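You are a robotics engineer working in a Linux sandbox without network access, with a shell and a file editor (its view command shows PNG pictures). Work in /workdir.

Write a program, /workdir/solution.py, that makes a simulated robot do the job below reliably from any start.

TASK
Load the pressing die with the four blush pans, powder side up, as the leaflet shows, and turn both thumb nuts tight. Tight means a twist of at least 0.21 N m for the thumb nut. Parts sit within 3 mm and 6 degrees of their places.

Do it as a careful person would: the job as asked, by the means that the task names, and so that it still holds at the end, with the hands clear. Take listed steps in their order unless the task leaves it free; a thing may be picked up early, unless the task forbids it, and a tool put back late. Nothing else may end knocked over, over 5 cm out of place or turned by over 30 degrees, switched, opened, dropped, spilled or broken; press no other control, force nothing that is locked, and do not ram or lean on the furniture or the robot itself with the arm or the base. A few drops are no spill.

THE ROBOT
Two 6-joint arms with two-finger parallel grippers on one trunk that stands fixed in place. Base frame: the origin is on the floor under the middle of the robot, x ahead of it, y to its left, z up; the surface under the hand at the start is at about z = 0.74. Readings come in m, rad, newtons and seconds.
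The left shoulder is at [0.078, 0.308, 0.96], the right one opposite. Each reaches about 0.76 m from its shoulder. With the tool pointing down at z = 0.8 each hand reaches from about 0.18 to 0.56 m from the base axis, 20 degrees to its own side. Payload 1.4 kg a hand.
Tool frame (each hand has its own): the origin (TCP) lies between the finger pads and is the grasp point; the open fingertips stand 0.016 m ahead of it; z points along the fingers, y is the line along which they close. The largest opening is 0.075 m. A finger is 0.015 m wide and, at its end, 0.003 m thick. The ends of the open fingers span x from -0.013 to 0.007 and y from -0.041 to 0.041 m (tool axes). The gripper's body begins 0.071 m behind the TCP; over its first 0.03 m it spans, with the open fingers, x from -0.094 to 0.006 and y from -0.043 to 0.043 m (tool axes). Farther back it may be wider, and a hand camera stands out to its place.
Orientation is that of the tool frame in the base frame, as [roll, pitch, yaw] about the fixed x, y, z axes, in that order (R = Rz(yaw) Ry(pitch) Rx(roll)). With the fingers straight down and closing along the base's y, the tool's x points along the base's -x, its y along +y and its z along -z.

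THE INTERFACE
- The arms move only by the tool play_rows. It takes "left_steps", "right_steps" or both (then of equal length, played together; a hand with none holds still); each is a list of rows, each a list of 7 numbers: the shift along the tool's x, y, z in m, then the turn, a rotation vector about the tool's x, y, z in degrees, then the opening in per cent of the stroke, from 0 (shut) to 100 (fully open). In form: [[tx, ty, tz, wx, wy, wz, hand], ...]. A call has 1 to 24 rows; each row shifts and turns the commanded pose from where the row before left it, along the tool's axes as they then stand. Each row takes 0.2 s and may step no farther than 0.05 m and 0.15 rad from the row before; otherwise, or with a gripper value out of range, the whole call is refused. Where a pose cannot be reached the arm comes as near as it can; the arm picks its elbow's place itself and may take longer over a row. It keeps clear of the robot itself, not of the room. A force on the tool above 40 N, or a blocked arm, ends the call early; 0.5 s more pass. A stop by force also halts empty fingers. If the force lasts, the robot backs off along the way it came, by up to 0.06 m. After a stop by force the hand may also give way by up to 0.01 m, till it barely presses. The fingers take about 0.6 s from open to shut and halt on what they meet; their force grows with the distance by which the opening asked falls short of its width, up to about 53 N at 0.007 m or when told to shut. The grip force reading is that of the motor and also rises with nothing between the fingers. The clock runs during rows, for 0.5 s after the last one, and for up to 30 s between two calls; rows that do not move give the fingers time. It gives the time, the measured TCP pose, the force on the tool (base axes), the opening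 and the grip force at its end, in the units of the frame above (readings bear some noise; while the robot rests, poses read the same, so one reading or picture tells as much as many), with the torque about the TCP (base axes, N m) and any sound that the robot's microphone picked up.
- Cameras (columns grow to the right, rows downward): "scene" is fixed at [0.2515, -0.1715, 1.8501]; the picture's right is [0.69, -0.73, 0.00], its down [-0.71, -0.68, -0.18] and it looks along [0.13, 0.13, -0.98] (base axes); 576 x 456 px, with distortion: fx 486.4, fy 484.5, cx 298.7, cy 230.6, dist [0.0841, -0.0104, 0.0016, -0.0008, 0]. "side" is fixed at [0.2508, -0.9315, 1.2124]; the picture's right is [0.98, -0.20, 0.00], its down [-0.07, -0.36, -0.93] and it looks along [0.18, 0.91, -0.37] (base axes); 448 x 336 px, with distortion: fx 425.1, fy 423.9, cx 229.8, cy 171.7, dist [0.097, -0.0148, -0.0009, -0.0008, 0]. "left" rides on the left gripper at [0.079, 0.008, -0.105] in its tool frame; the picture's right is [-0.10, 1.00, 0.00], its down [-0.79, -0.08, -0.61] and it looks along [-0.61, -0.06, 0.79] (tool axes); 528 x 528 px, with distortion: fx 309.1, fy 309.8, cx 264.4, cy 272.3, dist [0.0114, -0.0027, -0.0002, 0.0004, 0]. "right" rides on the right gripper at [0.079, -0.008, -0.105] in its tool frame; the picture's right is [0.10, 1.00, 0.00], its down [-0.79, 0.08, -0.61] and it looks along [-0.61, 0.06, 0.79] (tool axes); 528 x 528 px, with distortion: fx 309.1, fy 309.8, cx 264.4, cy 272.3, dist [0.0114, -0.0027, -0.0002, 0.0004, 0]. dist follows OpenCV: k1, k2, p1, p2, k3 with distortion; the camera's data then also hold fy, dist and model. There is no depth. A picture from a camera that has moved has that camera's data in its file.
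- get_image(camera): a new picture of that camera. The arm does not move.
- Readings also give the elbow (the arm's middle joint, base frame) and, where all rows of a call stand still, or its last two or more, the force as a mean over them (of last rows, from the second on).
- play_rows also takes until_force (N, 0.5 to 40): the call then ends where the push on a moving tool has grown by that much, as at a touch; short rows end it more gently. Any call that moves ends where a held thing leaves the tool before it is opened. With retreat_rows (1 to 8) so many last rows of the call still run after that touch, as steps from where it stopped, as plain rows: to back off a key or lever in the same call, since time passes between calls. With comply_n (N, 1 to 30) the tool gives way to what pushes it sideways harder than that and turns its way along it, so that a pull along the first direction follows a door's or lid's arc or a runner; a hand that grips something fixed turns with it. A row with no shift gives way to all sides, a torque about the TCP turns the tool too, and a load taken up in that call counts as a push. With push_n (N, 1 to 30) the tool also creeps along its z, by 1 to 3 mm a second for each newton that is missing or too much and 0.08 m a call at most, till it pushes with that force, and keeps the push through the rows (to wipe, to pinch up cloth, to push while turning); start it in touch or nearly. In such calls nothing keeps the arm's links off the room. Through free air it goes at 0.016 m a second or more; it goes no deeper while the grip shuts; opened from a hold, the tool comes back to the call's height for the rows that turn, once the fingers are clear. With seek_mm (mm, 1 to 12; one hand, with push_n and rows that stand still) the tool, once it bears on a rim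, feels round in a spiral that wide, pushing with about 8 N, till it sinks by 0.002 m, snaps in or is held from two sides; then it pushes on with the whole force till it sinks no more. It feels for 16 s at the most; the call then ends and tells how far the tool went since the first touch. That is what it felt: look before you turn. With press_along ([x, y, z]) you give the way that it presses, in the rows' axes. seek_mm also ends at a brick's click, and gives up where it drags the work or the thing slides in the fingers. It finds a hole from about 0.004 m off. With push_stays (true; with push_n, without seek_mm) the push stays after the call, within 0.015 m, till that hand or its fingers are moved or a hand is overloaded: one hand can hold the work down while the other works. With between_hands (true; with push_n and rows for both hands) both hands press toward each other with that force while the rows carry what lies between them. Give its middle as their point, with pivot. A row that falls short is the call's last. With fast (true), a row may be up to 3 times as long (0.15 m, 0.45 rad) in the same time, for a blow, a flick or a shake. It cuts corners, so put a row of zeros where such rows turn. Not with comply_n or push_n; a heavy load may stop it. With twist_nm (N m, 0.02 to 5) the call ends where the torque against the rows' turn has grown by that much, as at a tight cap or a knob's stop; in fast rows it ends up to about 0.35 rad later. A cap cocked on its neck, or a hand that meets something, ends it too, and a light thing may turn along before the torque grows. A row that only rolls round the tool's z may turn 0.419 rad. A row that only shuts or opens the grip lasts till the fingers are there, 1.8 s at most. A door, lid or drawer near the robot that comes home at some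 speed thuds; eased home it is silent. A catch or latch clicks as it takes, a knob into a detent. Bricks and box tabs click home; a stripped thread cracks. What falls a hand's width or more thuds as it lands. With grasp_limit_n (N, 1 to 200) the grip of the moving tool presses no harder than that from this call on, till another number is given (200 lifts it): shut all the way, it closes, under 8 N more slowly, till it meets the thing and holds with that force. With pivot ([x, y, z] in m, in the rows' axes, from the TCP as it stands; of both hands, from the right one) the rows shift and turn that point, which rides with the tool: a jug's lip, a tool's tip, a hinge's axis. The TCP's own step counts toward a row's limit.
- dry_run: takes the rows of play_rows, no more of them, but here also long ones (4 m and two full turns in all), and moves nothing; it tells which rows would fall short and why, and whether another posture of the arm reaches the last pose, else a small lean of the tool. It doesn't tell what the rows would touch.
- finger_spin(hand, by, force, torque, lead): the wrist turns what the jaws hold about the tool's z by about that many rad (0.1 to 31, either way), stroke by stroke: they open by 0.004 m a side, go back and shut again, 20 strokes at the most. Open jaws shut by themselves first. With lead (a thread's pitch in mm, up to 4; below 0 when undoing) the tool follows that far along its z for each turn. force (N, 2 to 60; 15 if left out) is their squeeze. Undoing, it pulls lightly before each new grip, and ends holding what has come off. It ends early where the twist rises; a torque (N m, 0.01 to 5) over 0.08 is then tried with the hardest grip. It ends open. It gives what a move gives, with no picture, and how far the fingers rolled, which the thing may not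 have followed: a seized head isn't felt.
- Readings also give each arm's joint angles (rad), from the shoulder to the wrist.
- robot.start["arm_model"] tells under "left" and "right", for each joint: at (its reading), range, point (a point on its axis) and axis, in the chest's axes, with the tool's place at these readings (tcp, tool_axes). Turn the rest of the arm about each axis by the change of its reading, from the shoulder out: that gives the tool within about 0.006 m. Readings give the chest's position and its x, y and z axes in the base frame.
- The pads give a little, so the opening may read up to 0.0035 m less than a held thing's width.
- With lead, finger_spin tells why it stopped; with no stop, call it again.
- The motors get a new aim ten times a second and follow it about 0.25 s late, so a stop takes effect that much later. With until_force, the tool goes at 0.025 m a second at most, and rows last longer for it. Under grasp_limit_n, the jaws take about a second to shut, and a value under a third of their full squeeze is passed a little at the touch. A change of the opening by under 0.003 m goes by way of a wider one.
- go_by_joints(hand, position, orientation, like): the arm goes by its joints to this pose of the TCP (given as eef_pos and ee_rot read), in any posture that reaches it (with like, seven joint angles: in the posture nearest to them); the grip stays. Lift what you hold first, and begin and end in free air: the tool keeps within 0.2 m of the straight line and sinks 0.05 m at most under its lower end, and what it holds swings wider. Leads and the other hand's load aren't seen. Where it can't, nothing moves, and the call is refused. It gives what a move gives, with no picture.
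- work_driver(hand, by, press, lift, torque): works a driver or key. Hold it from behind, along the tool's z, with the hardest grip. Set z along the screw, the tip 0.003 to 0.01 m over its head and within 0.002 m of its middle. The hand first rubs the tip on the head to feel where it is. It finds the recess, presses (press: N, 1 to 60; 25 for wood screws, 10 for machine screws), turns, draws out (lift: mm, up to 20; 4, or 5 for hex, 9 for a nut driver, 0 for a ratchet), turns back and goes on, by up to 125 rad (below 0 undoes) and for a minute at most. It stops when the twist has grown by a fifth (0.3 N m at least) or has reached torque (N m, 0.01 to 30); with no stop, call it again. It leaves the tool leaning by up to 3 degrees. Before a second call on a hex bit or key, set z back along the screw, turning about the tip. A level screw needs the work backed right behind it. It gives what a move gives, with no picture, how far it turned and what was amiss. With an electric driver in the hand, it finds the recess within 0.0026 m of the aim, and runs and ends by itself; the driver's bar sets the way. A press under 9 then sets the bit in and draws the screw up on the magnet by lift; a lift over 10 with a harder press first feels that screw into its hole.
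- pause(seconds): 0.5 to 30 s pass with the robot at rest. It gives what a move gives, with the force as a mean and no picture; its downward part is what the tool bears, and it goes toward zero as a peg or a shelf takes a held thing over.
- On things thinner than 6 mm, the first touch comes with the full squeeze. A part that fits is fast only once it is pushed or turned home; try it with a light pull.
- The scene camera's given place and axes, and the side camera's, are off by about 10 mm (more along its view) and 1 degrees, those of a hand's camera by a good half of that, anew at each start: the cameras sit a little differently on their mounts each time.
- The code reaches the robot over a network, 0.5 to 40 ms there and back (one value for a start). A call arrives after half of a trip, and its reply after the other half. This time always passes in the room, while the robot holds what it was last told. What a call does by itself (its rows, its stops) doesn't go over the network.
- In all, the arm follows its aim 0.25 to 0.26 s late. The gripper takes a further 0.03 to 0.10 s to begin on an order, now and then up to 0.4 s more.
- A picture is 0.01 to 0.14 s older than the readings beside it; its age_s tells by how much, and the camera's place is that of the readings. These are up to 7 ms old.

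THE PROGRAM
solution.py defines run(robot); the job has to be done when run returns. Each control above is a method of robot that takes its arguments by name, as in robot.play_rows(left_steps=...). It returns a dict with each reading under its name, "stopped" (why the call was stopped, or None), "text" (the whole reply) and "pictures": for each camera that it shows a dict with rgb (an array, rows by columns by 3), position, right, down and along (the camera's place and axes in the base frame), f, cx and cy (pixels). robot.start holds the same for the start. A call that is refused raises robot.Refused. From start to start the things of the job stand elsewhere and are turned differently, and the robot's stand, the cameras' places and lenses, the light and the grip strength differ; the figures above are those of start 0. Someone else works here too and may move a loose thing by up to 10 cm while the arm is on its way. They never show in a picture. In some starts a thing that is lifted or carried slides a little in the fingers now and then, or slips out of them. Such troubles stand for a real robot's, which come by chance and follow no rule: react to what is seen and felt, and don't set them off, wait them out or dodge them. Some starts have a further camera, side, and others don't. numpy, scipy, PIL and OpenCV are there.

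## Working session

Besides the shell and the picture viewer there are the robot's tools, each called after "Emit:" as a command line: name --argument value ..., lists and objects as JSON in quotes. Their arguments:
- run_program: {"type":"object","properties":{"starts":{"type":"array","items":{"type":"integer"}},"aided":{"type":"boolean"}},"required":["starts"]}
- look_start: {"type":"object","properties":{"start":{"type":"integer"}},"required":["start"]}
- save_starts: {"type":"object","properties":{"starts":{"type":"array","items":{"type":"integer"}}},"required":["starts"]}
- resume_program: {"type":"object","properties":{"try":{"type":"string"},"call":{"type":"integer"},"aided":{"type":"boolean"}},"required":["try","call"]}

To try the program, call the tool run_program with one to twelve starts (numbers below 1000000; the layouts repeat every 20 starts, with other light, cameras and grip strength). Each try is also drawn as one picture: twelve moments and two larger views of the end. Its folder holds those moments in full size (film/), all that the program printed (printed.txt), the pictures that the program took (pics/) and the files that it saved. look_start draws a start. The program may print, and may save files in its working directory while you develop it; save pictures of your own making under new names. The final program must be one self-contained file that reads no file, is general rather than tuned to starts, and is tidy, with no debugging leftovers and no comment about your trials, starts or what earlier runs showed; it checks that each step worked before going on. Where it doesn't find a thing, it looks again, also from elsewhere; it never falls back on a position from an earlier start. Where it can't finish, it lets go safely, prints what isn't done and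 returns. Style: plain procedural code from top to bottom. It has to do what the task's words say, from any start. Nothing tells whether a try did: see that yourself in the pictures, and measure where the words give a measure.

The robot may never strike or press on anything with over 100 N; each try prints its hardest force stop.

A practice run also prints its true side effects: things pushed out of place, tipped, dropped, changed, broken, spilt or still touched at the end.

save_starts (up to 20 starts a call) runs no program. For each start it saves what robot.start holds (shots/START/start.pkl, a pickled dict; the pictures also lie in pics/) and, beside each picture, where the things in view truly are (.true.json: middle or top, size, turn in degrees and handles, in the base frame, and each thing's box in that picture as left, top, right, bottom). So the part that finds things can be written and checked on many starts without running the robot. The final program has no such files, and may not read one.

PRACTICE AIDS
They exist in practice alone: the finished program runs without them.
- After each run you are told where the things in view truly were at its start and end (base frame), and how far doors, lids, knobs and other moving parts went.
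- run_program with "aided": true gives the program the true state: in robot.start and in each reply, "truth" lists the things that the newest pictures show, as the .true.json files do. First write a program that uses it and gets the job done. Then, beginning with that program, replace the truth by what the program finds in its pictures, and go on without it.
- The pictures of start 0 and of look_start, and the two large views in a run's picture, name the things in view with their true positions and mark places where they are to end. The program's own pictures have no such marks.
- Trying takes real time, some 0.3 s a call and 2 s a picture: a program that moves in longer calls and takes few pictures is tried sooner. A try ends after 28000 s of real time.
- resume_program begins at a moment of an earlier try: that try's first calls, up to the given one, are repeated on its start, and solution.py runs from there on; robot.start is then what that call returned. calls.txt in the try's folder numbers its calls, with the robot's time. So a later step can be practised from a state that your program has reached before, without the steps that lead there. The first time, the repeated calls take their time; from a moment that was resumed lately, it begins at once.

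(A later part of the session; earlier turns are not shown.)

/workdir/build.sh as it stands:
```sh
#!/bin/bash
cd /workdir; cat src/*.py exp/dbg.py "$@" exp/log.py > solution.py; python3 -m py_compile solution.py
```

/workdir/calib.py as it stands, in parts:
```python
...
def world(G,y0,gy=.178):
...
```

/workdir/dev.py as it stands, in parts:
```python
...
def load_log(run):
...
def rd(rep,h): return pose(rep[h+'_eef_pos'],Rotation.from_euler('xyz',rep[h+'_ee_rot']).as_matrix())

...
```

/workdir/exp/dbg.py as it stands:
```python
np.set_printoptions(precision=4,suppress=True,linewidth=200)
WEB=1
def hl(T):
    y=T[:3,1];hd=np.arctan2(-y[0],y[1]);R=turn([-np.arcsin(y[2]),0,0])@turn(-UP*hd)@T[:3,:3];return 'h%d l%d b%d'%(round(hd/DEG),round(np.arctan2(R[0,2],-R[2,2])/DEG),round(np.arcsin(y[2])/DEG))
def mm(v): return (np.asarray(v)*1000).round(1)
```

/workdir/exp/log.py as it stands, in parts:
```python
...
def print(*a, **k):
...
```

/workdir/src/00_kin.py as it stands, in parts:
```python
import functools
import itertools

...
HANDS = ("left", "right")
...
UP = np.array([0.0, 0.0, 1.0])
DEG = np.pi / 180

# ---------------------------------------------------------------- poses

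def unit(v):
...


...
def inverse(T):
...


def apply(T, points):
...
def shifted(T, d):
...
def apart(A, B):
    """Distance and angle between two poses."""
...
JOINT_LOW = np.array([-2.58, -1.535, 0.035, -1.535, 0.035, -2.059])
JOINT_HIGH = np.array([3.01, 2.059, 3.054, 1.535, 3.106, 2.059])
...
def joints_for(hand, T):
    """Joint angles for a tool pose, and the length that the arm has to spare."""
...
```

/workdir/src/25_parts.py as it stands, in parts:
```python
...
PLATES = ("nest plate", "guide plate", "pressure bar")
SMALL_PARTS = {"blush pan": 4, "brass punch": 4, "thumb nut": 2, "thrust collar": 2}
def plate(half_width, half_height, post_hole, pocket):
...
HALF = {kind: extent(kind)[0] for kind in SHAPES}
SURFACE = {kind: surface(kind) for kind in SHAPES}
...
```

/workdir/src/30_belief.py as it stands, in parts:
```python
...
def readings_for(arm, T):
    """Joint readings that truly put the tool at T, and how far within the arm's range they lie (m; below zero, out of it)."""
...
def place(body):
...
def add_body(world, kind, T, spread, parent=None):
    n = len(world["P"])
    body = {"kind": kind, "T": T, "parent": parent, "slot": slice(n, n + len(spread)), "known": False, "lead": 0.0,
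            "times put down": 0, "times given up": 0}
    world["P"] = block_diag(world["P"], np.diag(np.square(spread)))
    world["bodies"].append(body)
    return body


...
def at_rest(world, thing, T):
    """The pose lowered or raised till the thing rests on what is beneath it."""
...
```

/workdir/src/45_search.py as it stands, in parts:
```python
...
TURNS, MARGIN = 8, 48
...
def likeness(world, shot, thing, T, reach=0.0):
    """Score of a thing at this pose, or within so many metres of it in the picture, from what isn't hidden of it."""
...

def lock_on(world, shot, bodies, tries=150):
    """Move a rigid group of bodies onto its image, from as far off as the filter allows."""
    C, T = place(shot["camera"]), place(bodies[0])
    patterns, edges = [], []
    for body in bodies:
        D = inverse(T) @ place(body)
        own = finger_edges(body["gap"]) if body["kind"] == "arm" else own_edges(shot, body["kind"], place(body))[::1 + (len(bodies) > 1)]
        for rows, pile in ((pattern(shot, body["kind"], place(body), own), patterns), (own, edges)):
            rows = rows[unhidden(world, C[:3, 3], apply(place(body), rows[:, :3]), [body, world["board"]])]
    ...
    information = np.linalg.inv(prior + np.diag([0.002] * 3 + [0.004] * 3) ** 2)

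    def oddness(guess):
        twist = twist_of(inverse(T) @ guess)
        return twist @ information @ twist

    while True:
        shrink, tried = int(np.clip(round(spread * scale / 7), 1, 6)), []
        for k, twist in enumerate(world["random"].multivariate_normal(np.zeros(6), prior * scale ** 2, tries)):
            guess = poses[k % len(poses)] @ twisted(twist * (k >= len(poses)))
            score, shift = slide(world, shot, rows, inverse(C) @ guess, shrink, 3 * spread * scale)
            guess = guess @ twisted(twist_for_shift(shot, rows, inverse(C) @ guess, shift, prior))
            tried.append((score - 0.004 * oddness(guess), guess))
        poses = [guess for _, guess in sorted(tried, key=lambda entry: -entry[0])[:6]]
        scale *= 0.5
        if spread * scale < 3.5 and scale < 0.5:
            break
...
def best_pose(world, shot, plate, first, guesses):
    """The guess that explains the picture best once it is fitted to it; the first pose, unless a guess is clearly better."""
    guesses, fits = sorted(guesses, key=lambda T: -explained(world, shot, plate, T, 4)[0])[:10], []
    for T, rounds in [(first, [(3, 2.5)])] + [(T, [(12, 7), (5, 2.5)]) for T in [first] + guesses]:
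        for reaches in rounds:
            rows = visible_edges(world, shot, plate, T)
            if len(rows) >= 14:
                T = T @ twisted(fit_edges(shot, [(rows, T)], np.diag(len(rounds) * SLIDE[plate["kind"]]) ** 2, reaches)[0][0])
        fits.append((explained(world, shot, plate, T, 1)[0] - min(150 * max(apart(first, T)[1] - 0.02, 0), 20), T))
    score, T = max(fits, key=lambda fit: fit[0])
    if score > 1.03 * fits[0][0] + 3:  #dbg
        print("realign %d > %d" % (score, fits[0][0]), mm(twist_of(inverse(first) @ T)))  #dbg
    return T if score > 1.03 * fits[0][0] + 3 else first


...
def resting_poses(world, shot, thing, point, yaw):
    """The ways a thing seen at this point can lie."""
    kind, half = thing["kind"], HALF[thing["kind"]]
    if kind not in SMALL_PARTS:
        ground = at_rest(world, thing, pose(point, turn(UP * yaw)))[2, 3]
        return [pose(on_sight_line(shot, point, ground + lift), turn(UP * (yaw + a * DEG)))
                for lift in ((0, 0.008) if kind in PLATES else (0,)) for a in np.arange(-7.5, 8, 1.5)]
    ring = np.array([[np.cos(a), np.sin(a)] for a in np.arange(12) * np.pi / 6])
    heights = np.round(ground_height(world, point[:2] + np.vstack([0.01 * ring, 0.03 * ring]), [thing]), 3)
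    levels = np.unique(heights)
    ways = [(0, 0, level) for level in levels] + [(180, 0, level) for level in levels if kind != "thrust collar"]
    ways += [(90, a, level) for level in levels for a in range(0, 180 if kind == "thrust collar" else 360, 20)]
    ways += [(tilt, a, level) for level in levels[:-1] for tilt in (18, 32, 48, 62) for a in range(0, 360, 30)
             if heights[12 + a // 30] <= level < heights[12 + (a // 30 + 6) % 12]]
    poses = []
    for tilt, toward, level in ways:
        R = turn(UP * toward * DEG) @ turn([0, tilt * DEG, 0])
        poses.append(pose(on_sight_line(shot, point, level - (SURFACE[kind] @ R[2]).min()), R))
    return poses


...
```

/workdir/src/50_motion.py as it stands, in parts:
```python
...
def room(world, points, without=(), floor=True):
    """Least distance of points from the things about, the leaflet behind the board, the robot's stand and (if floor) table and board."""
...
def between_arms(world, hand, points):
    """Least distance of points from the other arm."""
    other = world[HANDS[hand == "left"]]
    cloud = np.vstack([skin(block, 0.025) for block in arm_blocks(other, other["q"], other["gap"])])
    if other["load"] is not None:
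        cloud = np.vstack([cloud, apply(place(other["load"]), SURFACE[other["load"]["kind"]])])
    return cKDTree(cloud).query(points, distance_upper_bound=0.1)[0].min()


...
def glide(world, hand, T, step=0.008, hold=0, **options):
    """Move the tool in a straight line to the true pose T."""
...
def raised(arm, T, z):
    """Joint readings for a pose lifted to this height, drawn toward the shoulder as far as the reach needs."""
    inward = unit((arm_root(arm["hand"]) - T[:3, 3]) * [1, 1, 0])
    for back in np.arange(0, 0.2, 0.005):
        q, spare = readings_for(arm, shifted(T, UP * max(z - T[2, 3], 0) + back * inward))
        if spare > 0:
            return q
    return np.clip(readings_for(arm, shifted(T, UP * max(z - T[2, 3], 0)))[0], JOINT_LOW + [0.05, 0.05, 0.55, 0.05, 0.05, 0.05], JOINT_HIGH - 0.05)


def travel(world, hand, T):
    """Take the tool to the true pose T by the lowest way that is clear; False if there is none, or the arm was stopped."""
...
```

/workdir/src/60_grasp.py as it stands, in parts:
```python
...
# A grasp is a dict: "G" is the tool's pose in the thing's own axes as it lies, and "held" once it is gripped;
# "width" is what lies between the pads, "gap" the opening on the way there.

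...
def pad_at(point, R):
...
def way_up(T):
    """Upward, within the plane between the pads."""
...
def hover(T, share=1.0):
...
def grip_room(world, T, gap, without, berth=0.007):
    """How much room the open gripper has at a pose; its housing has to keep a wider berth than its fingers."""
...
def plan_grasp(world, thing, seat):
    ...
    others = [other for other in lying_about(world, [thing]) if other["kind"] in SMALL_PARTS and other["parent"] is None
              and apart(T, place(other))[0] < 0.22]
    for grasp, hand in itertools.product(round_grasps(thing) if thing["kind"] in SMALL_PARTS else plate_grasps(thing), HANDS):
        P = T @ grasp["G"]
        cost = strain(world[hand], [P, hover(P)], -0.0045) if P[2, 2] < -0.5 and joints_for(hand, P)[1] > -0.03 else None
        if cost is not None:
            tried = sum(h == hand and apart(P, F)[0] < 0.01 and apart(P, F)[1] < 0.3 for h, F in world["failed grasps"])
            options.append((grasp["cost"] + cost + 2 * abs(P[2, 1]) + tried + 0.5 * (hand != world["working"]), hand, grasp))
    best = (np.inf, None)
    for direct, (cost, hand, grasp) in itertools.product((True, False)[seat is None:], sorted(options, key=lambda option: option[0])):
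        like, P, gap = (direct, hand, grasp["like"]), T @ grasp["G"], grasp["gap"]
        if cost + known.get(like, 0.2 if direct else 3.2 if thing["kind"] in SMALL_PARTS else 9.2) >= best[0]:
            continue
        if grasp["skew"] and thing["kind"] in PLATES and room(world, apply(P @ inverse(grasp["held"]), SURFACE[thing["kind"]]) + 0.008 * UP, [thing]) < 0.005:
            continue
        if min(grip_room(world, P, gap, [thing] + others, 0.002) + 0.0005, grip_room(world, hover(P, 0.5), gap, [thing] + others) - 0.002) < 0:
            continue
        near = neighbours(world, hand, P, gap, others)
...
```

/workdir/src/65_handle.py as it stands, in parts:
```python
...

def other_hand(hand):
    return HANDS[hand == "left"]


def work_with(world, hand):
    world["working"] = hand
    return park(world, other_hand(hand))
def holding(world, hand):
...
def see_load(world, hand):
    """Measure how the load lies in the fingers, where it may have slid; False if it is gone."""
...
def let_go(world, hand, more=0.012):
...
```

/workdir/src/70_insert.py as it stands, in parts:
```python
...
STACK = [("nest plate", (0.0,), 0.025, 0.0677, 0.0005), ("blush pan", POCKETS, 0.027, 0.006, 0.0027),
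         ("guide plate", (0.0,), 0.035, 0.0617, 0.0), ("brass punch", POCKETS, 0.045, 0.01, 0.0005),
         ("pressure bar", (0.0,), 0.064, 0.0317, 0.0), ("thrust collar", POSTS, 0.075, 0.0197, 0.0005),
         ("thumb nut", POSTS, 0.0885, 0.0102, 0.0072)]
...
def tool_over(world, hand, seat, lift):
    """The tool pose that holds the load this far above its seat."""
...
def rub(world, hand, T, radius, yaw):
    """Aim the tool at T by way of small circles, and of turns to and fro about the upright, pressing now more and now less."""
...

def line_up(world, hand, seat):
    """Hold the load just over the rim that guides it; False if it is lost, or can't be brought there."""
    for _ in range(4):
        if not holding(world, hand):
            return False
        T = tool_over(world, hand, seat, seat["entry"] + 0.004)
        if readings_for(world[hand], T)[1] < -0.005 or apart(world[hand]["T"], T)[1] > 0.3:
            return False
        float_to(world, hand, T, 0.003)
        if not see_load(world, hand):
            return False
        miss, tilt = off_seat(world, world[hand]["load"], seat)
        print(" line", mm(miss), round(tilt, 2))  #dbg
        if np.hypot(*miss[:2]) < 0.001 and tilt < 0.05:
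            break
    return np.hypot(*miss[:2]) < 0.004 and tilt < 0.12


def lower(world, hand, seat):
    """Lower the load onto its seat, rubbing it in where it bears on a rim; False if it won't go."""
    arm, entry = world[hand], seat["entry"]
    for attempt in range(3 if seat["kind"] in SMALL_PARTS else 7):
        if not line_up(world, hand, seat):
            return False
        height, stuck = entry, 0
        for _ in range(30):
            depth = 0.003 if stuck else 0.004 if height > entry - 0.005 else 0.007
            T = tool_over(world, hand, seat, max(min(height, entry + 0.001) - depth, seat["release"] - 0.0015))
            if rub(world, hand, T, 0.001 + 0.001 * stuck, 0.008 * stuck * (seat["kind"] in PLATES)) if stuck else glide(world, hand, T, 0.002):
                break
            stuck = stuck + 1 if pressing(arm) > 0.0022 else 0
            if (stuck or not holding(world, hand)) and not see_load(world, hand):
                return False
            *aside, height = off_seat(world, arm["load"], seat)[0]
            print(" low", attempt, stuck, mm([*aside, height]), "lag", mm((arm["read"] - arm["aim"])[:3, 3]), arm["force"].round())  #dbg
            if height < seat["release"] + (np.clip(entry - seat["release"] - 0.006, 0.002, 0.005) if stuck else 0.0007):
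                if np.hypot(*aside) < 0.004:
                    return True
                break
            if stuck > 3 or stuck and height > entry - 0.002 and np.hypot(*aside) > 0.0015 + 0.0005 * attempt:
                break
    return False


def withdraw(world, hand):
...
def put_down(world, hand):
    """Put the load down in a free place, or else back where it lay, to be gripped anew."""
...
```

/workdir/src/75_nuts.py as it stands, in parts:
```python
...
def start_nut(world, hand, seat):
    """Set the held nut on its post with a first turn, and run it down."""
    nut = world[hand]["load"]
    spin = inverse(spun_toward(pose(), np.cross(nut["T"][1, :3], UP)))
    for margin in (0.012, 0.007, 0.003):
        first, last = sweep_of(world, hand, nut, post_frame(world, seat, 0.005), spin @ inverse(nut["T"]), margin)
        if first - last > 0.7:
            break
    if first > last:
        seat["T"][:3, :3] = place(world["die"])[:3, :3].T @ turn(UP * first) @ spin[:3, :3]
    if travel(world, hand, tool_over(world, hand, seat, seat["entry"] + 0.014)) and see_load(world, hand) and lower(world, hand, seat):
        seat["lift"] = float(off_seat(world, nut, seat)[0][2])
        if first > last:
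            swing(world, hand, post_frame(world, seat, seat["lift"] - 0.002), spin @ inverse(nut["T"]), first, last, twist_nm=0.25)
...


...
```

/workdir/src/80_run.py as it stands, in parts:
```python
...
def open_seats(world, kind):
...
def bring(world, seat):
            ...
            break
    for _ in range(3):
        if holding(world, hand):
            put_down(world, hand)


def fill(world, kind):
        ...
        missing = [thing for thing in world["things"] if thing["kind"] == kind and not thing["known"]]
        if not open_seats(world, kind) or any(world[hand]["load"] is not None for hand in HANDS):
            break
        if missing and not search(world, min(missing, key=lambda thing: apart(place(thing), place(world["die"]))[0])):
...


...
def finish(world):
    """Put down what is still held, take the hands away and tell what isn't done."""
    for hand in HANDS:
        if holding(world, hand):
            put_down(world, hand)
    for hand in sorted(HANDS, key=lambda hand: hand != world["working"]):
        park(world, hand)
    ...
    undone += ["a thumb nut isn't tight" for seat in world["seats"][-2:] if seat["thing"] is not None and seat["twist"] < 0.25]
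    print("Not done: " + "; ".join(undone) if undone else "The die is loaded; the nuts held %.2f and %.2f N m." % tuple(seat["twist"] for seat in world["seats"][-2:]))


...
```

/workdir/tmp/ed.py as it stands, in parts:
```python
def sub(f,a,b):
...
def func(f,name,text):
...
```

```bash
cd /workdir && cat > tmp/t_lag.py <<'E'
exec(open('/workdir/dev.py').read())
import re
R=[]
for d in sorted(glob.glob('runs/0[23][0-9]_start*')):
    run=d[5:]
    if int(run[:3])<26 or not os.path.exists(d+'/out.txt'): continue
    log,_=load_log(run);off=log[0][1].get('offset',0);kind=None
    for l in open(d+'/out.txt'):
        m=re.match(r'\[(\d+)\] pick (\w+ \w+)',l)
        if m: kind=m[2]
        m=re.match(r'\[(\d+)\]\s+low (\d) (\d) \[(.*?)\] lag \[(.*?)\]',l)
        if m and kind:
            i=int(m[1])-off
            while log[i][0]!='play_rows': i-=1
            n,k,rep=log[i];h='left' if 'left_steps' in k else 'right';T=rd(rep,h)
            q=joints_for(h,T)[0]
            R.append((run,i,kind,int(m[2]),int(m[3]),np.array(m[4].split(),float),np.array(m[5].split(),float),T,h,q))
pickle.dump(R,open('tmp/lag.pkl','wb'))
entry={k:e*1000 for k,_,_,e,_ in STACK}
for r in R:
    run,i,kind,att,st,off,lag,T,h,q=r
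    if st>=2 and off[2]>entry[kind]-3:
        o=unit(T[:2,2]);print(run[:3],run[9:],i,kind[:9],att,st,'lean %2d'%(np.arccos(-T[2,2])/DEG),'out %.1f side %.1f up %.1f'%(lag[:2]@o,o[0]*lag[1]-o[1]*lag[0],lag[2]),'| aside out %.1f side %.1f h %.1f'%(off[:2]@o,o[0]*off[1]-o[1]*off[0],off[2]-entry[kind]))
E
OMP_NUM_THREADS=1 python3 tmp/t_lag.py | head -60
```

```text
026 61 143 blush pan 0 2 lean 42 out 2.6 side 0.2 up 2.9 | aside out 3.4 side 0.3 h -1.1
026 61 151 blush pan 1 2 lean 42 out 0.2 side 0.4 up 2.9 | aside out -0.0 side 0.6 h -0.7
026 61 153 blush pan 1 3 lean 42 out 1.7 side 0.1 up 3.1 | aside out 1.9 side 0.4 h -0.7
026 61 163 blush pan 2 2 lean 42 out 1.7 side 0.4 up 3.5 | aside out 2.8 side 0.7 h -1.4
026 62 128 blush pan 0 2 lean 39 out 2.5 side 0.1 up 3.2 | aside out 2.5 side -1.3 h -1.1
026 62 136 blush pan 1 2 lean 39 out 1.8 side 0.7 up 3.0 | aside out 1.9 side 0.6 h -1.2
026 62 142 blush pan 2 2 lean 39 out 2.0 side 0.1 up 3.1 | aside out 2.5 side -1.2 h -0.9
026 62 197 blush pan 1 2 lean 54 out 0.9 side -1.9 up 3.5 | aside out 0.9 side -2.9 h -0.2
026 62 203 blush pan 2 2 lean 54 out 1.5 side -1.5 up 3.0 | aside out 1.2 side -2.4 h -0.4
026 63 386 pressure  1 2 lean 44 out 1.5 side 0.8 up 3.4 | aside out 1.0 side 1.8 h -0.2
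026 63 388 pressure  1 3 lean 44 out 0.3 side -0.6 up 3.1 | aside out 0.1 side 0.5 h -0.2
026 63 390 pressure  1 4 lean 43 out 0.8 side -0.6 up 3.0 | aside out 0.5 side -0.3 h -0.1
026 63 398 pressure  2 2 lean 43 out 2.3 side 1.9 up 3.2 | aside out 2.4 side 2.5 h -0.1
026 63 404 pressure  3 2 lean 43 out 0.5 side -0.0 up 2.6 | aside out -0.0 side 0.9 h -0.4
026 63 406 pressure  3 3 lean 44 out 0.5 side -0.1 up 3.3 | aside out -0.2 side 0.5 h -0.3
026 63 408 pressure  3 4 lean 44 out 0.2 side 0.4 up 2.8 | aside out 0.2 side 0.6 h 0.0
026 63 416 pressure  4 2 lean 44 out 2.4 side -0.5 up 3.5 | aside out 1.9 side 0.5 h -0.2
026 63 418 pressure  4 3 lean 44 out 2.2 side -0.3 up 2.3 | aside out 2.4 side -1.0 h -0.7
026 63 420 pressure  4 4 lean 44 out 0.7 side 1.1 up 3.2 | aside out 0.6 side 2.1 h -0.3
026 63 602 thumb nut 0 2 lean 19 out -0.4 side -0.5 up 2.9 | aside out -0.6 side -0.7 h -0.8
026 63 604 thumb nut 0 3 lean 18 out -0.6 side -0.9 up 2.8 | aside out -0.5 side -0.7 h -0.9
026 63 606 thumb nut 0 4 lean 18 out -0.7 side -0.6 up 2.4 | aside out -0.4 side -0.8 h -1.1
026 66 142 blush pan 0 2 lean 41 out 2.7 side 1.2 up 3.3 | aside out 3.4 side 0.9 h 0.2
026 66 152 blush pan 1 2 lean 41 out 1.5 side 1.0 up 3.1 | aside out 0.5 side 1.3 h 0.2
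026 66 154 blush pan 1 3 lean 41 out 0.7 side 1.6 up 2.4 | aside out 0.4 side 1.5 h -0.2
026 66 156 blush pan 1 4 lean 41 out 1.6 side 2.3 up 2.6 | aside out 1.4 side 2.2 h 0.0
026 66 162 blush pan 2 2 lean 41 out 0.4 side 1.5 up 2.7 | aside out 0.2 side 1.5 h 0.4
026 66 164 blush pan 2 3 lean 41 out 1.0 side 1.6 up 2.5 | aside out 0.6 side 1.9 h 0.3
026 66 166 blush pan 2 4 lean 41 out 1.0 side 2.5 up 2.8 | aside out 1.3 side 2.6 h 0.3
028 86 210 blush pan 1 2 lean 40 out 0.5 side 0.8 up 2.5 | aside out 0.6 side 0.0 h -1.1
028 91 447 pressure  1 2 lean 42 out 2.3 side 0.6 up 2.6 | aside out 2.4 side 0.5 h -0.7
028 91 453 pressure  2 2 lean 41 out 2.4 side 0.7 up 3.5 | aside out 2.6 side -0.2 h -0.3
028 91 459 pressure  3 2 lean 42 out 1.5 side -0.6 up 3.2 | aside out 2.0 side -1.4 h 0.1
028 91 461 pressure  3 3 lean 42 out 1.7 side -1.1 up 2.8 | aside out 1.8 side -1.3 h -0.1
028 91 463 pressure  3 4 lean 42 out 0.9 side -1.0 up 3.2 | aside out 0.8 side -1.0 h 0.2
028 91 653 thumb nut 0 2 lean 22 out -1.2 side -1.1 up 2.4 | aside out -1.1 side -0.8 h -1.7
028 97 104 blush pan 0 2 lean 33 out 1.8 side 1.0 up 2.8 | aside out 2.0 side -0.1 h -1.5
028 97 306 pressure  0 2 lean 50 out 3.3 side -0.3 up 6.1 | aside out 3.8 side 0.3 h 4.5
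028 97 328 pressure  2 2 lean 49 out 2.5 side -0.5 up 5.8 | aside out 2.6 side -0.3 h 4.5
028 97 340 pressure  3 2 lean 49 out 1.7 side -0.9 up 6.0 | aside out 1.7 side -0.7 h 4.3
028 97 342 pressure  3 3 lean 49 out 2.0 side -1.5 up 6.3 | aside out 2.1 side -1.0 h 4.4
028 97 344 pressure  3 4 lean 49 out 1.3 side -0.2 up 6.0 | aside out 1.4 side -0.3 h 4.3
028 97 350 pressure  4 2 lean 49 out 1.2 side -0.9 up 5.9 | aside out 1.3 side -0.7 h 4.1
028 97 352 pressure  4 3 lean 49 out 1.6 side -1.0 up 6.1 | aside out 1.5 side -0.9 h 4.3
028 97 354 pressure  4 4 lean 49 out 1.9 side -1.2 up 6.2 | aside out 2.0 side -1.1 h 4.5
028 97 366 pressure  5 2 lean 49 out 0.9 side -0.6 up 5.9 | aside out 1.0 side -0.6 h 4.1
028 97 368 pressure  5 3 lean 49 out 1.0 side -0.5 up 5.7 | aside out 1.3 side -0.3 h 4.0
028 97 370 pressure  5 4 lean 49 out 1.2 side -0.7 up 5.8 | aside out 1.5 side -0.6 h 4.1
028 97 376 pressure  6 2 lean 49 out 1.0 side -0.4 up 5.4 | aside out 1.1 side -0.5 h 4.0
028 97 378 pressure  6 3 lean 49 out 1.3 side -0.7 up 6.1 | aside out 1.5 side -0.7 h 4.2
028 97 380 pressure  6 4 lean 49 out 1.5 side -0.6 up 5.9 | aside out 1.6 side -0.5 h 4.2
031 104 48 nest plat 0 2 lean 46 out -0.1 side -0.4 up 2.2 | aside out 0.2 side -0.2 h -2.1
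031 104 50 nest plat 0 3 lean 46 out 0.6 side -0.4 up 2.2 | aside out 0.3 side -0.3 h -2.7
031 112 545 thumb nut 0 2 lean 44 out 1.4 side -1.1 up 3.5 | aside out 1.8 side -1.0 h 0.7
031 115 138 blush pan 1 2 lean 43 out 3.1 side 1.1 up 2.9 | aside out 3.9 side 0.0 h -0.7
031 115 144 blush pan 2 2 lean 42 out 2.9 side 1.2 up 2.7 | aside out 3.7 side 0.7 h -0.8
031 115 195 blush pan 0 2 lean 44 out 2.5 side 0.8 up 2.8 | aside out 2.6 side 1.5 h -0.3
031 115 201 blush pan 1 2 lean 44 out 1.4 side 0.9 up 3.4 | aside out 1.7 side 0.5 h -0.2
031 115 203 blush pan 1 3 lean 44 out 2.5 side 1.1 up 3.3 | aside out 2.6 side 1.4 h -0.2
031 115 209 blush pan 2 2 lean 44 out 2.0 side 0.8 up 2.7 | aside out 2.6 side 1.1 h -0.2
```

```bash
cd /workdir && cat tmp/ed.py && cat exp/dbg.py exp/log.py && cat > tmp/unused.py <<'E'
import ast,glob,re,collections
src=''.join(l for f in sorted(glob.glob('/workdir/src/*.py')) for l in open(f) if '#dbg' not in l)
t=ast.parse(src)
loads=collections.Counter(n.id for n in ast.walk(t) if isinstance(n,ast.Name) and isinstance(n.ctx,ast.Load))
for n in t.body:
    names=[n.name] if isinstance(n,ast.FunctionDef) else [x.id for tt in n.targets for x in ast.walk(tt) if isinstance(x,ast.Name)] if isinstance(n,ast.Assign) else [a.asname or a.name for a in n.names] if isinstance(n,(ast.Import,ast.ImportFrom)) else []
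    for x in names:
        if not loads[x]: print('unused',x)
calls=collections.defaultdict(list)
for n in ast.walk(t):
    if isinstance(n,ast.Call) and isinstance(n.func,ast.Name): calls[n.func.id].append(n)
for n in t.body:
    if isinstance(n,ast.FunctionDef):
        L={x.id for x in ast.walk(n) if isinstance(x,ast.Name) and isinstance(x.ctx,ast.Load)}
        S={x.id for x in ast.walk(n) if isinstance(x,ast.Name) and isinstance(x.ctx,ast.Store)}|{a.arg for a in n.args.args}
        if S-L-{'_'}: print('locals',n.name,S-L-{'_'})
        for k,a in list(enumerate(n.args.args))[len(n.args.args)-len(n.args.defaults):]:
            if not any(len(c.args)>k or any(w.arg in(a.arg,None) for w in c.keywords) for c in calls[n.name]): print('default never given',n.name,a.arg)
keys=collections.Counter(re.findall(r'"([a-zA-Z ]+)"',src))
print([k for k,v in keys.items() if v==1])
print(max(len(l) for l in src.split('\n')),sum(len(l)>150 for l in src.split('\n')),len(src.split('\n')))
E
python3 tmp/unused.py; grep -n '#dbg' src/*.py | cut -c1-110
```

```text
def sub(f,a,b):
    import glob
    f=glob.glob('/workdir/src/'+f+'*.py')[0] if '/' not in f else f
    s=open(f).read(); assert s.count(a)==1,(f,s.count(a),a); open(f,'w').write(s.replace(a,b,1))
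def func(f,name,text):
    import glob,re
    f=glob.glob('/workdir/src/'+f+'*.py')[0]
    s=open(f).read(); m=re.search(r'^def '+name+r'\(.*?(?=^\S|\Z)',s,re.S|re.M)
    m=re.search(r'^def '+name+r'\([^\n]*\n(?:(?:[ \t][^\n]*)?\n)*',s,re.M); assert m,name
    open(f,'w').write(s[:m.start()]+(text.strip('\n')+'\n\n\n' if text.strip() else '')+s[m.end():])
np.set_printoptions(precision=4,suppress=True,linewidth=200)
WEB=1
def hl(T):
    y=T[:3,1];hd=np.arctan2(-y[0],y[1]);R=turn([-np.arcsin(y[2]),0,0])@turn(-UP*hd)@T[:3,:3];return 'h%d l%d b%d'%(round(hd/DEG),round(np.arctan2(R[0,2],-R[2,2])/DEG),round(np.arcsin(y[2])/DEG))
def mm(v): return (np.asarray(v)*1000).round(1)

import pickle, traceback, os, time
class Logged:
    def __init__(s, r):
        s._r = r; s.start = r.start; s.Refused = r.Refused; s.log = [('start', {'offset': globals().get('OFFSET', 0)}, s._slim(r.start))]; s.snaps = {}
    def _slim(s, rep):
        out = dict(rep)
        out['pictures'] = {c: {k: (cv2.imencode('.png', v)[1] if k == 'rgb' else v) for k, v in p.items()} for c, p in (rep.get('pictures') or {}).items()}
        return out
    def snap(s):
        if _W and s.log[-1][0] == 'get_image': s.snaps[len(s.log) - 1] = pickle.dumps(dict(_W[0], robot=None))
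    def __getattr__(s, n):
        f = getattr(s._r, n)
        def g(**k):
            s.snap(); rep = f(**k); s.log.append((n, k, s._slim(rep)))
            for l in rep['text'].split('\n'):
                if 'sound' in l or 'heard' in l: print('SOUND', l)
            return rep
        return g
_LOG = [None]; _W = []
_run = run; _print = print; _TXT = []; _new_world = new_world
def new_world(robot):
    _W.append(_new_world(robot)); return _W[0]
def print(*a, **k):
    _TXT.append('[%d] ' % (len(_LOG[0].log) - 1 + globals().get('OFFSET', 0)) + ' '.join(' '.join(str(x) for x in a).split()).replace('[ ', '['))
def run(robot):
    r = Logged(robot); _LOG[0] = r
    try:
        _run(r)
    except Exception:
        _TXT.append(traceback.format_exc())
    finally:
        r.snap(); open('out.txt', 'w').write('\n'.join(_TXT) + '\n'); _print('\n'.join(_TXT[-1:])[-300:], 'cpu %d' % time.process_time())
        pickle.dump((r.log, r.snaps), open('log.pkl', 'wb'))
unused jacobian
unused reachable
unused pin
unused run
default never given reachable spare
default never given reachable margin
default never given pin to
default never given lock_on tries
locals resting_poses {'half'}
['dist', 'fy', 'cx', 'cy', 'down', 'along', 'position', 'xyz', 'ij', 'refused', 'stopped', 'text', 'left the tool', 'skew', 'The', 'force']
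167 5 2256
src/40_edges.py:156:    for body in bodies:  #dbg
src/40_edges.py:157:        body["match"] = None  #dbg
src/40_edges.py:163:        for k, share in zip(keep, shares):  #dbg
src/40_edges.py:164:            bodies[k]["match"] = share  #dbg
src/45_search.py:208:    if score > 1.03 * fits[0][0] + 3:  #dbg
src/45_search.py:209:        print("realign %d > %d" % (score, fits[0][0]), mm(twist_of(inverse(first) @ T))) 
src/45_search.py:375:                        print("found", kind, round(score, 2), (T[:3, 3] * 1000).round(), 
src/50_motion.py:56:            print("stopped", stopped[:100])  #dbg
src/50_motion.py:137:    print("no way", hand, T[:3, 3], at_ends)  #dbg
src/55_look.py:41:        dd = doubt(world, shot, world["board"])  #dbg
src/55_look.py:44:        print("look", name, "doubt %.1f" % dd, [(b["kind"][:3], None if b.get("match") is No
src/55_look.py:47:        print("unplaced", name, again)  #dbg
src/55_look.py:73:    print("review", thing["kind"], round(score, 2), (T[:3, 3] * 1000).round(1), T[:3, 2].rou
src/60_grasp.py:220:            best[1]["cost"] = best[0]  #dbg
src/65_handle.py:38:        print("pick", thing["kind"], hand, before[:3, 3].round(3), hl(before @ grasp["G"])
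src/65_handle.py:76:    print("gripped gap %.1f of %.1f" % (arm["gap"] * 1000, grasp["width"] * 1000), "off", 
src/65_handle.py:107:    before = load["T"]  #dbg
src/65_handle.py:126:    print(" load off %.1f share %.2f" % (off, share), load["match"], mm(twist_of(load["T"
src/70_insert.py:58:        print(" line", mm(miss), round(tilt, 2))  #dbg
src/70_insert.py:80:            print(" low", attempt, stuck, mm([*aside, height]), "lag", mm((arm["read"] - a
src/70_insert.py:101:    print("seated?", thing["kind"], mm(off), round(share, 2), round(likeness(world, shot,
src/70_insert.py:134:            print("put down", goal[:3, 3], goal[:3, 2], hl(T))  #dbg
src/75_nuts.py:55:            print(" nut", round(nut["match"], 2), mm(seat["lift"]))  #dbg
src/75_nuts.py:57:    print("no nut", nut.get("match"))  #dbg
src/75_nuts.py:97:    print("straddle", hand, hl(G), first / DEG, last / DEG)  #dbg
src/75_nuts.py:119:        print("nut missed", mm((arm["T"] - P)[:3, 3]), mm(arm["gap"]))  #dbg
src/75_nuts.py:165:        print(" t %.2f" % felt)  #dbg
src/75_nuts.py:185:    print("tightened", round(seat["twist"], 2), mm(seat["lift"]))  #dbg
src/80_run.py:38:    print("search", thing["kind"], last)  #dbg
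src/80_run.py:62:        print("in the way", thing["kind"])  #dbg
```

```bash
cd /workdir && python3 - <<'E'
exec(open('tmp/ed.py').read())
func('00','jacobian','');func('00','reachable','');func('30','pin','')
sub('00','import functools\n','''"""Load the pressing die as the leaflet shows, and turn both thumb nuts tight.

From the bottom up: nest plate, four blush pans (powder side up), guide plate, four punches (stepped end down),
pressure bar, two thrust collars, two thumb nuts (hub down).

Models of the parts are fitted to the cameras' pictures, which also tells how the arms and cameras err. Each part is
looked at before it is gripped, in the fingers and on its seat; one that has moved or fallen is searched for.
Lengths are in metres, angles in radians, and poses are 4 x 4 matrices. The job itself is at the end of the file.
"""
import functools
''')
sub('45','kind, half = thing["kind"], HALF[thing["kind"]]\n    if kind not in SMALL_PARTS:\n        ground','kind = thing["kind"]\n    if kind not in SMALL_PARTS:\n        ground')
sub('45','def lock_on(world, shot, bodies, tries=150):','def lock_on(world, shot, bodies):')
sub('45','prior * scale ** 2, tries)','prior * scale ** 2, 150)')
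sub('30','''"known": False, "lead": 0.0,
            "times put down": 0, "times given up": 0}''','''"known": False,
            "score": 0.0, "sharpness": 0.0, "lead": 0.0, "times put down": 0, "times given up": 0}''')
sub('45','''    if score > 1.03 * fits[0][0] + 3:  #dbg
''','''    clearly_better = score > (1.1 if plate["kind"] == "nest plate" else 1.03) * fits[0][0] + 3
    if clearly_better:  #dbg
''')
sub('45','return T if score > 1.03 * fits[0][0] + 3 else first','return T if clearly_better else first')
sub('70','''            if rub(world, hand, T, 0.001 + 0.001 * stuck, 0.008 * stuck * (seat["kind"] in PLATES)) if stuck else glide(world, hand, T, 0.002):
                break
''','''            if stuck and height > entry - 0.002:
                # Pressed on a rim, a leaning tool slides the way it leans.
                T = shifted(T, -0.003 * max(np.hypot(*T[:2, 2]) - 0.3, 0) * unit(T[:3, 2] * [1, 1, 0]))
            if stuck:
                stopped = rub(world, hand, T, 0.001 + 0.001 * stuck, 0.008 * stuck * (seat["kind"] in PLATES))
            else:
                stopped = glide(world, hand, T, 0.002)
            if stopped:
                break
''')
s=open('src/70_insert.py').read().rstrip('\n')+'''


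def free_hand(world, hand):
    """See that a hand holds nothing; as a last resort it lowers its load onto whatever is beneath it."""
    for _ in range(3):
        if holding(world, hand):
            put_down(world, hand)
    if holding(world, hand):
        load = world[hand]["load"]
        glide(world, hand, at_rest(world, load, place(load)) @ inverse(load["T"]), 0.004, until_force=12.0)
        let_go(world, hand)
        withdraw(world, hand)


'''
open('src/70_insert.py','w').write(s)
sub('80','''    for _ in range(3):
        if holding(world, hand):
            put_down(world, hand)
''','''    free_hand(world, hand)
''')
sub('80','''        if not open_seats(world, kind) or any(world[hand]["load"] is not None for hand in HANDS):
''','''        if not open_seats(world, kind):
''')
sub('80','''    """Put down what is still held, take the hands away and tell what isn't done."""
    for hand in HANDS:
        if holding(world, hand):
            put_down(world, hand)
''','''    """Take the hands away and tell what isn't done."""
''')
sub('80','''    print("Not done: " + "; ".join(undone) if undone else "The die is loaded; the nuts held %.2f and %.2f N m." % tuple(seat["twist"] for seat in world["seats"][-2:]))
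''','''    if undone:
        print("Not done: " + "; ".join(undone))
    else:
        print("The die is loaded; the nuts held %.2f and %.2f N m." % tuple(seat["twist"] for seat in world["seats"][-2:]))
''')
E
cat > final.sh <<'E'
#!/bin/bash
cd /workdir; cat src/*.py | grep -v '#dbg' > ${1:-solution.py}; python3 -m py_compile ${1:-solution.py}
E
chmod +x final.sh; ./final.sh tmp/final.py; python3 tmp/unused.py; awk 'length>140{print FILENAME":"FNR": "$0}' src/*.py | grep -v '#dbg'; python3 -m pyflakes tmp/final.py 2>&1 | head -3; python3 -m pycodestyle --max-line-length=140 tmp/final.py 2>&1 | head -3
```

```text
unused run
['dist', 'fy', 'cx', 'cy', 'down', 'along', 'position', 'xyz', 'ij', 'refused', 'stopped', 'text', 'left the tool', 'skew', 'The', 'force']
158 4 2267
src/45_search.py:87:     layer = np.where(rows[:, 7] < 0, np.round(np.arctan2(normal[:, 1], normal[:, 0]) * TURNS / np.pi) % TURNS, TURNS + rows[:, 7]).astype(int)
src/50_motion.py:114:     return np.clip(readings_for(arm, shifted(T, UP * max(z - T[2, 3], 0)))[0], JOINT_LOW + [0.05, 0.05, 0.55, 0.05, 0.05, 0.05], JOINT_HIGH - 0.05)
src/50_motion.py:129:         needed = [min(0.016, *(min(free - 0.002, 0.004) + 0.2 * np.hypot(*(E - P)[:2, 3]) for free, E in zip(at_ends, ends))) for P in poses]
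src/55_look.py:87:                 if sharp > 1.3 * thing["sharpness"] or sharp > 700 * (shot["name"] in HANDS) and likeness(world, shot, thing, place(thing), 0.002) < 0.6:
src/60_grasp.py:52:                 grasps += [{"held": spin @ round_grasp(kind, heading * DEG, lean * DEG, short), "width": 2 * HALF[kind][0], "like": (lean, short),
src/60_grasp.py:55:             grasps += [{"held": spin @ pad_at([0, 0, 0], tool_axes(lean * DEG, 0, side * np.pi / 2)), "width": 2 * HALF[kind][2], "like": side,
src/60_grasp.py:67:             grasps += [{"held": pad_at([0, y, tips + 0.0003 - half[2]], R), "width": 0.0114, "cost": awkward + 20 * abs(y)} for y in (-0.042, 0.0, 0.042)]
src/60_grasp.py:72:             grasps += [{"held": pad_at([0, y, 0] + lift * way_up(R), R), "width": 2 * (half[0] * np.cos(bank) + half[2] * abs(np.sin(bank))),
src/60_grasp.py:116:     beneath = [other for other in world["things"] if other is thing or other["kind"] == "die" or other["parent"] is world["die"] and other["kind"] in PLATES]
src/60_grasp.py:146:     """Cost and pose of the thing for the best way to put it down: upright if that can be, a plate in line with the die; None if there is none."""
src/60_grasp.py:203:         if grasp["skew"] and thing["kind"] in PLATES and room(world, apply(P @ inverse(grasp["held"]), SURFACE[thing["kind"]]) + 0.008 * UP, [thing]) < 0.005:
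src/60_grasp.py:205:         if min(grip_room(world, P, gap, [thing] + others, 0.002) + 0.0005, grip_room(world, hover(P, 0.5), gap, [thing] + others) - 0.002) < 0:
src/65_handle.py:53:         if grasp is not None and grasp["hand"] == hand and np.less(apart(world[hand]["T"], hover(place(thing) @ grasp["G"])), (0.01, 0.2)).all():
src/65_handle.py:96:     starts = [T, shifted(flat, [0, -flat[1, 3], 0])] if abs(T[1, 2]) > 0.07 and -0.003 < arm["gap"] - 2 * HALF[plate["kind"]][0] < 0.0004 else [T]
src/70_insert.py:118:     if not (travel(world, hand, tool_over(world, hand, seat, seat["entry"] + 0.014)) and see_load(world, hand) and lower(world, hand, seat)):
src/80_run.py:37:     views = [(hands[0], last), ("scene", None), (hands[0], die), (hands[1], die)] + [(hand, k) for hand in hands[::-1] for k in range(len(OUTLOOKS))]
python3.13: No module named pyflakes
python3.13: No module named pycodestyle
```

```bash
cd /workdir && python3 - <<'E'
exec(open('tmp/ed.py').read())
sub('45','''    layer = np.where(rows[:, 7] < 0, np.round(np.arctan2(normal[:, 1], normal[:, 0]) * TURNS / np.pi) % TURNS, TURNS + rows[:, 7]).astype(int)
''','''    direction = np.round(np.arctan2(normal[:, 1], normal[:, 0]) * TURNS / np.pi) % TURNS
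    layer = np.where(rows[:, 7] < 0, direction, TURNS + rows[:, 7]).astype(int)
''')
sub('50','''    return np.clip(readings_for(arm, shifted(T, UP * max(z - T[2, 3], 0)))[0], JOINT_LOW + [0.05, 0.05, 0.55, 0.05, 0.05, 0.05], JOINT_HIGH - 0.05)
''','''    return np.clip(readings_for(arm, T)[0], JOINT_LOW + [0.05, 0.05, 0.55, 0.05, 0.05, 0.05], JOINT_HIGH - 0.05)
''')
sub('50','''    for back in np.arange(0, 0.2, 0.005):
        q, spare = readings_for(arm, shifted(T, UP * max(z - T[2, 3], 0) + back * inward))
''','''    T = shifted(T, UP * max(z - T[2, 3], 0))
    for back in np.arange(0, 0.2, 0.005):
        q, spare = readings_for(arm, shifted(T, back * inward))
''')
sub('50','''0.2 * np.hypot(*(E - P)[:2, 3]) for free, E in zip(at_ends, ends))) for P in poses]''','''0.2 * np.hypot(*(E - P)[:2, 3]) for free, E in zip(at_ends, ends)))
                  for P in poses]''')
sub('55','''                if sharp > 1.3 * thing["sharpness"] or sharp > 700 * (shot["name"] in HANDS) and likeness(world, shot, thing, place(thing), 0.002) < 0.6:
''','''                plain = sharp > (700 if shot["name"] in HANDS else 0)
                if sharp > 1.3 * thing["sharpness"] or plain and likeness(world, shot, thing, place(thing), 0.002) < 0.6:
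''')
sub('60','''"width": 2 * HALF[kind][0], "like": (lean, short),
                            "cost": min(abs(lean - 15) / 18, 1.8) + 700 * short} for short in ((0.0, 0.002, 0.004) if far else (0.0,))]''','''"width": 2 * HALF[kind][0],
                            "like": (lean, short), "cost": min(abs(lean - 15) / 18, 1.8) + 700 * short}
                           for short in ((0.0, 0.002, 0.004) if far else (0.0,))]''')
sub('60','''"width": 2 * HALF[kind][2], "like": side,
                        "cost": 2.5}''','''"width": 2 * HALF[kind][2],
                        "like": side, "cost": 2.5}''')
sub('60','''"cost": awkward + 20 * abs(y)} for y in''','''"cost": awkward + 20 * abs(y)}
                       for y in''')
sub('60','''            grasps += [{"held": pad_at([0, y, 0] + lift * way_up(R), R), "width": 2 * (half[0] * np.cos(bank) + half[2] * abs(np.sin(bank))),
                        "slack": 0.013 - 0.011 * abs(bank), "cost": cost + 25 * abs(y) + (1500 + 8000 * abs(bank)) * y * y}
''','''            width = 2 * (half[0] * np.cos(bank) + half[2] * abs(np.sin(bank)))
            grasps += [{"held": pad_at([0, y, 0] + lift * way_up(R), R), "width": width, "slack": 0.013 - 0.011 * abs(bank),
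                        "cost": cost + 25 * abs(y) + (1500 + 8000 * abs(bank)) * y * y}
''')
sub('60','''    beneath = [other for other in world["things"] if other is thing or other["kind"] == "die" or other["parent"] is world["die"] and other["kind"] in PLATES]
''','''    beneath = [thing, world["die"]] + [world[kind] for kind in PLATES if world[kind]["parent"] is world["die"]]
''')
sub('60','''"""Cost and pose of the thing for the best way to put it down: upright if that can be, a plate in line with the die; None if there is none."""''','''"""Cost and pose of the thing for the best way to put it down (upright if that can be, a plate in line with the die), or None."""''')
sub('60','''        if grasp["skew"] and thing["kind"] in PLATES and room(world, apply(P @ inverse(grasp["held"]), SURFACE[thing["kind"]]) + 0.008 * UP, [thing]) < 0.005:
            continue
        if min(grip_room(world, P, gap, [thing] + others, 0.002) + 0.0005, grip_room(world, hover(P, 0.5), gap, [thing] + others) - 0.002) < 0:
            continue
''','''        if grasp["skew"] and thing["kind"] in PLATES:
            if room(world, apply(P @ inverse(grasp["held"]), SURFACE[thing["kind"]]) + 0.008 * UP, [thing]) < 0.005:
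                continue
        if grip_room(world, P, gap, loose, 0.002) < -0.0005 or grip_room(world, hover(P, 0.5), gap, loose) < 0.002:
            continue
''')
s=open('src/60_grasp.py').read().replace('[thing] + others','loose').replace('    best = (np.inf, None)\n    for direct','    best, loose = (np.inf, None), [thing] + others\n    for direct')
s=s.replace('''# "width" is what lies between the pads, "gap" the opening on the way there.''','''# "width" is what lies between the pads, "gap" the opening on the way there. Grasps with the same "like" hold it alike.''')
open('src/60_grasp.py','w').write(s)
sub('65','''        if grasp is not None and grasp["hand"] == hand and np.less(apart(world[hand]["T"], hover(place(thing) @ grasp["G"])), (0.01, 0.2)).all():
            return grasp
''','''        if grasp is not None and grasp["hand"] == hand:
            distance, angle = apart(world[hand]["T"], hover(place(thing) @ grasp["G"]))
            if distance < 0.01 and angle < 0.2:
                return grasp
''')
sub('65','''    starts = [T, shifted(flat, [0, -flat[1, 3], 0])] if abs(T[1, 2]) > 0.07 and -0.003 < arm["gap"] - 2 * HALF[plate["kind"]][0] < 0.0004 else [T]
''','''    may_be_flat = abs(T[1, 2]) > 0.07 and -0.003 < arm["gap"] - 2 * HALF[plate["kind"]][0] < 0.0004
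    starts = [T, shifted(flat, [0, -flat[1, 3], 0])] if may_be_flat else [T]
''')
sub('70','''    if not (travel(world, hand, tool_over(world, hand, seat, seat["entry"] + 0.014)) and see_load(world, hand) and lower(world, hand, seat)):
''','''    if not (carry_over(world, hand, seat) and lower(world, hand, seat)):
''')
sub('75','''    if travel(world, hand, tool_over(world, hand, seat, seat["entry"] + 0.014)) and see_load(world, hand) and lower(world, hand, seat):
''','''    if carry_over(world, hand, seat) and lower(world, hand, seat):
''')
sub('70','''def line_up(world, hand, seat):''','''def carry_over(world, hand, seat):
    return travel(world, hand, tool_over(world, hand, seat, seat["entry"] + 0.014)) and see_load(world, hand)


def line_up(world, hand, seat):''')
sub('80','''(hands[1], die)] + [(hand, k) for''','''(hands[1], die)]
    views += [(hand, k) for''')
func('65','other_hand','')
sub('00','''# ---------------------------------------------------------------- poses
''','''def other_hand(hand):
    return HANDS[hand == "left"]


# ---------------------------------------------------------------- poses
''')
sub('50','world[HANDS[hand == "left"]]','world[other_hand(hand)]')
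E
./final.sh tmp/final.py; python3 tmp/unused.py; grep -n 'loose' src/60_grasp.py | cut -c1-150; ./build.sh; OMP_NUM_THREADS=1 python3 tmp/t_g.py 031_start109:228:'brass punch' 031_start109:294:'pressure bar' 2>&1 | tail -6
```

```text
unused run
['dist', 'fy', 'cx', 'cy', 'down', 'along', 'position', 'xyz', 'ij', 'refused', 'stopped', 'text', 'left the tool', 'skew', 'The', 'force']
140 0 2283
201:    best, loose = (np.inf, None), [thing] + others
209:        if grip_room(world, P, gap, loose, 0.002) < -0.0005 or grip_room(world, hover(P, 0.5), gap, loose) < 0.002:
212:        free = min([*near, room(world, apply(P, gripper_points(round(gap, 3))), loose, False)])
213:        cost += 300 * np.clip(0.007 - free, 0, 0.007) + 3 * np.sum(near < 0.001) - 500 * min(grip_room(world, P, gap, loose), 0)
214:        cost += 2 * (room(world, line_of_sight(world, hand, P), loose, False) < 0 and thing["kind"] in SMALL_PARTS)
031_start109:228:brass punch [ 0.715 -0.188] [0.3 0.  0.9] right h2 l44 b0 [0. 0. 0.] c6.5 spare 10.7 [] None 2.0s
031_start109:228:brass punch [ 0.607 -0.237] [0. 0. 1.] right h7 l36 b0 [ 0.  -0.   7.4] c1.7 spare 92.9 [] h47 l36 b0 0.3s
031_start109:294:pressure bar [0.65  0.094] [-0.  0.  1.] left h-90 l24 b21 [-1.1  0.   2.8] c3.8 spare 12.1 [] h-90 l24 b21 8.4s
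```

```bash
cd /workdir && cp -r src tmp/src_bak32 && df -h . | tail -1
```

```text
/dev/vda        252G  8.4G   73G  11% /
```

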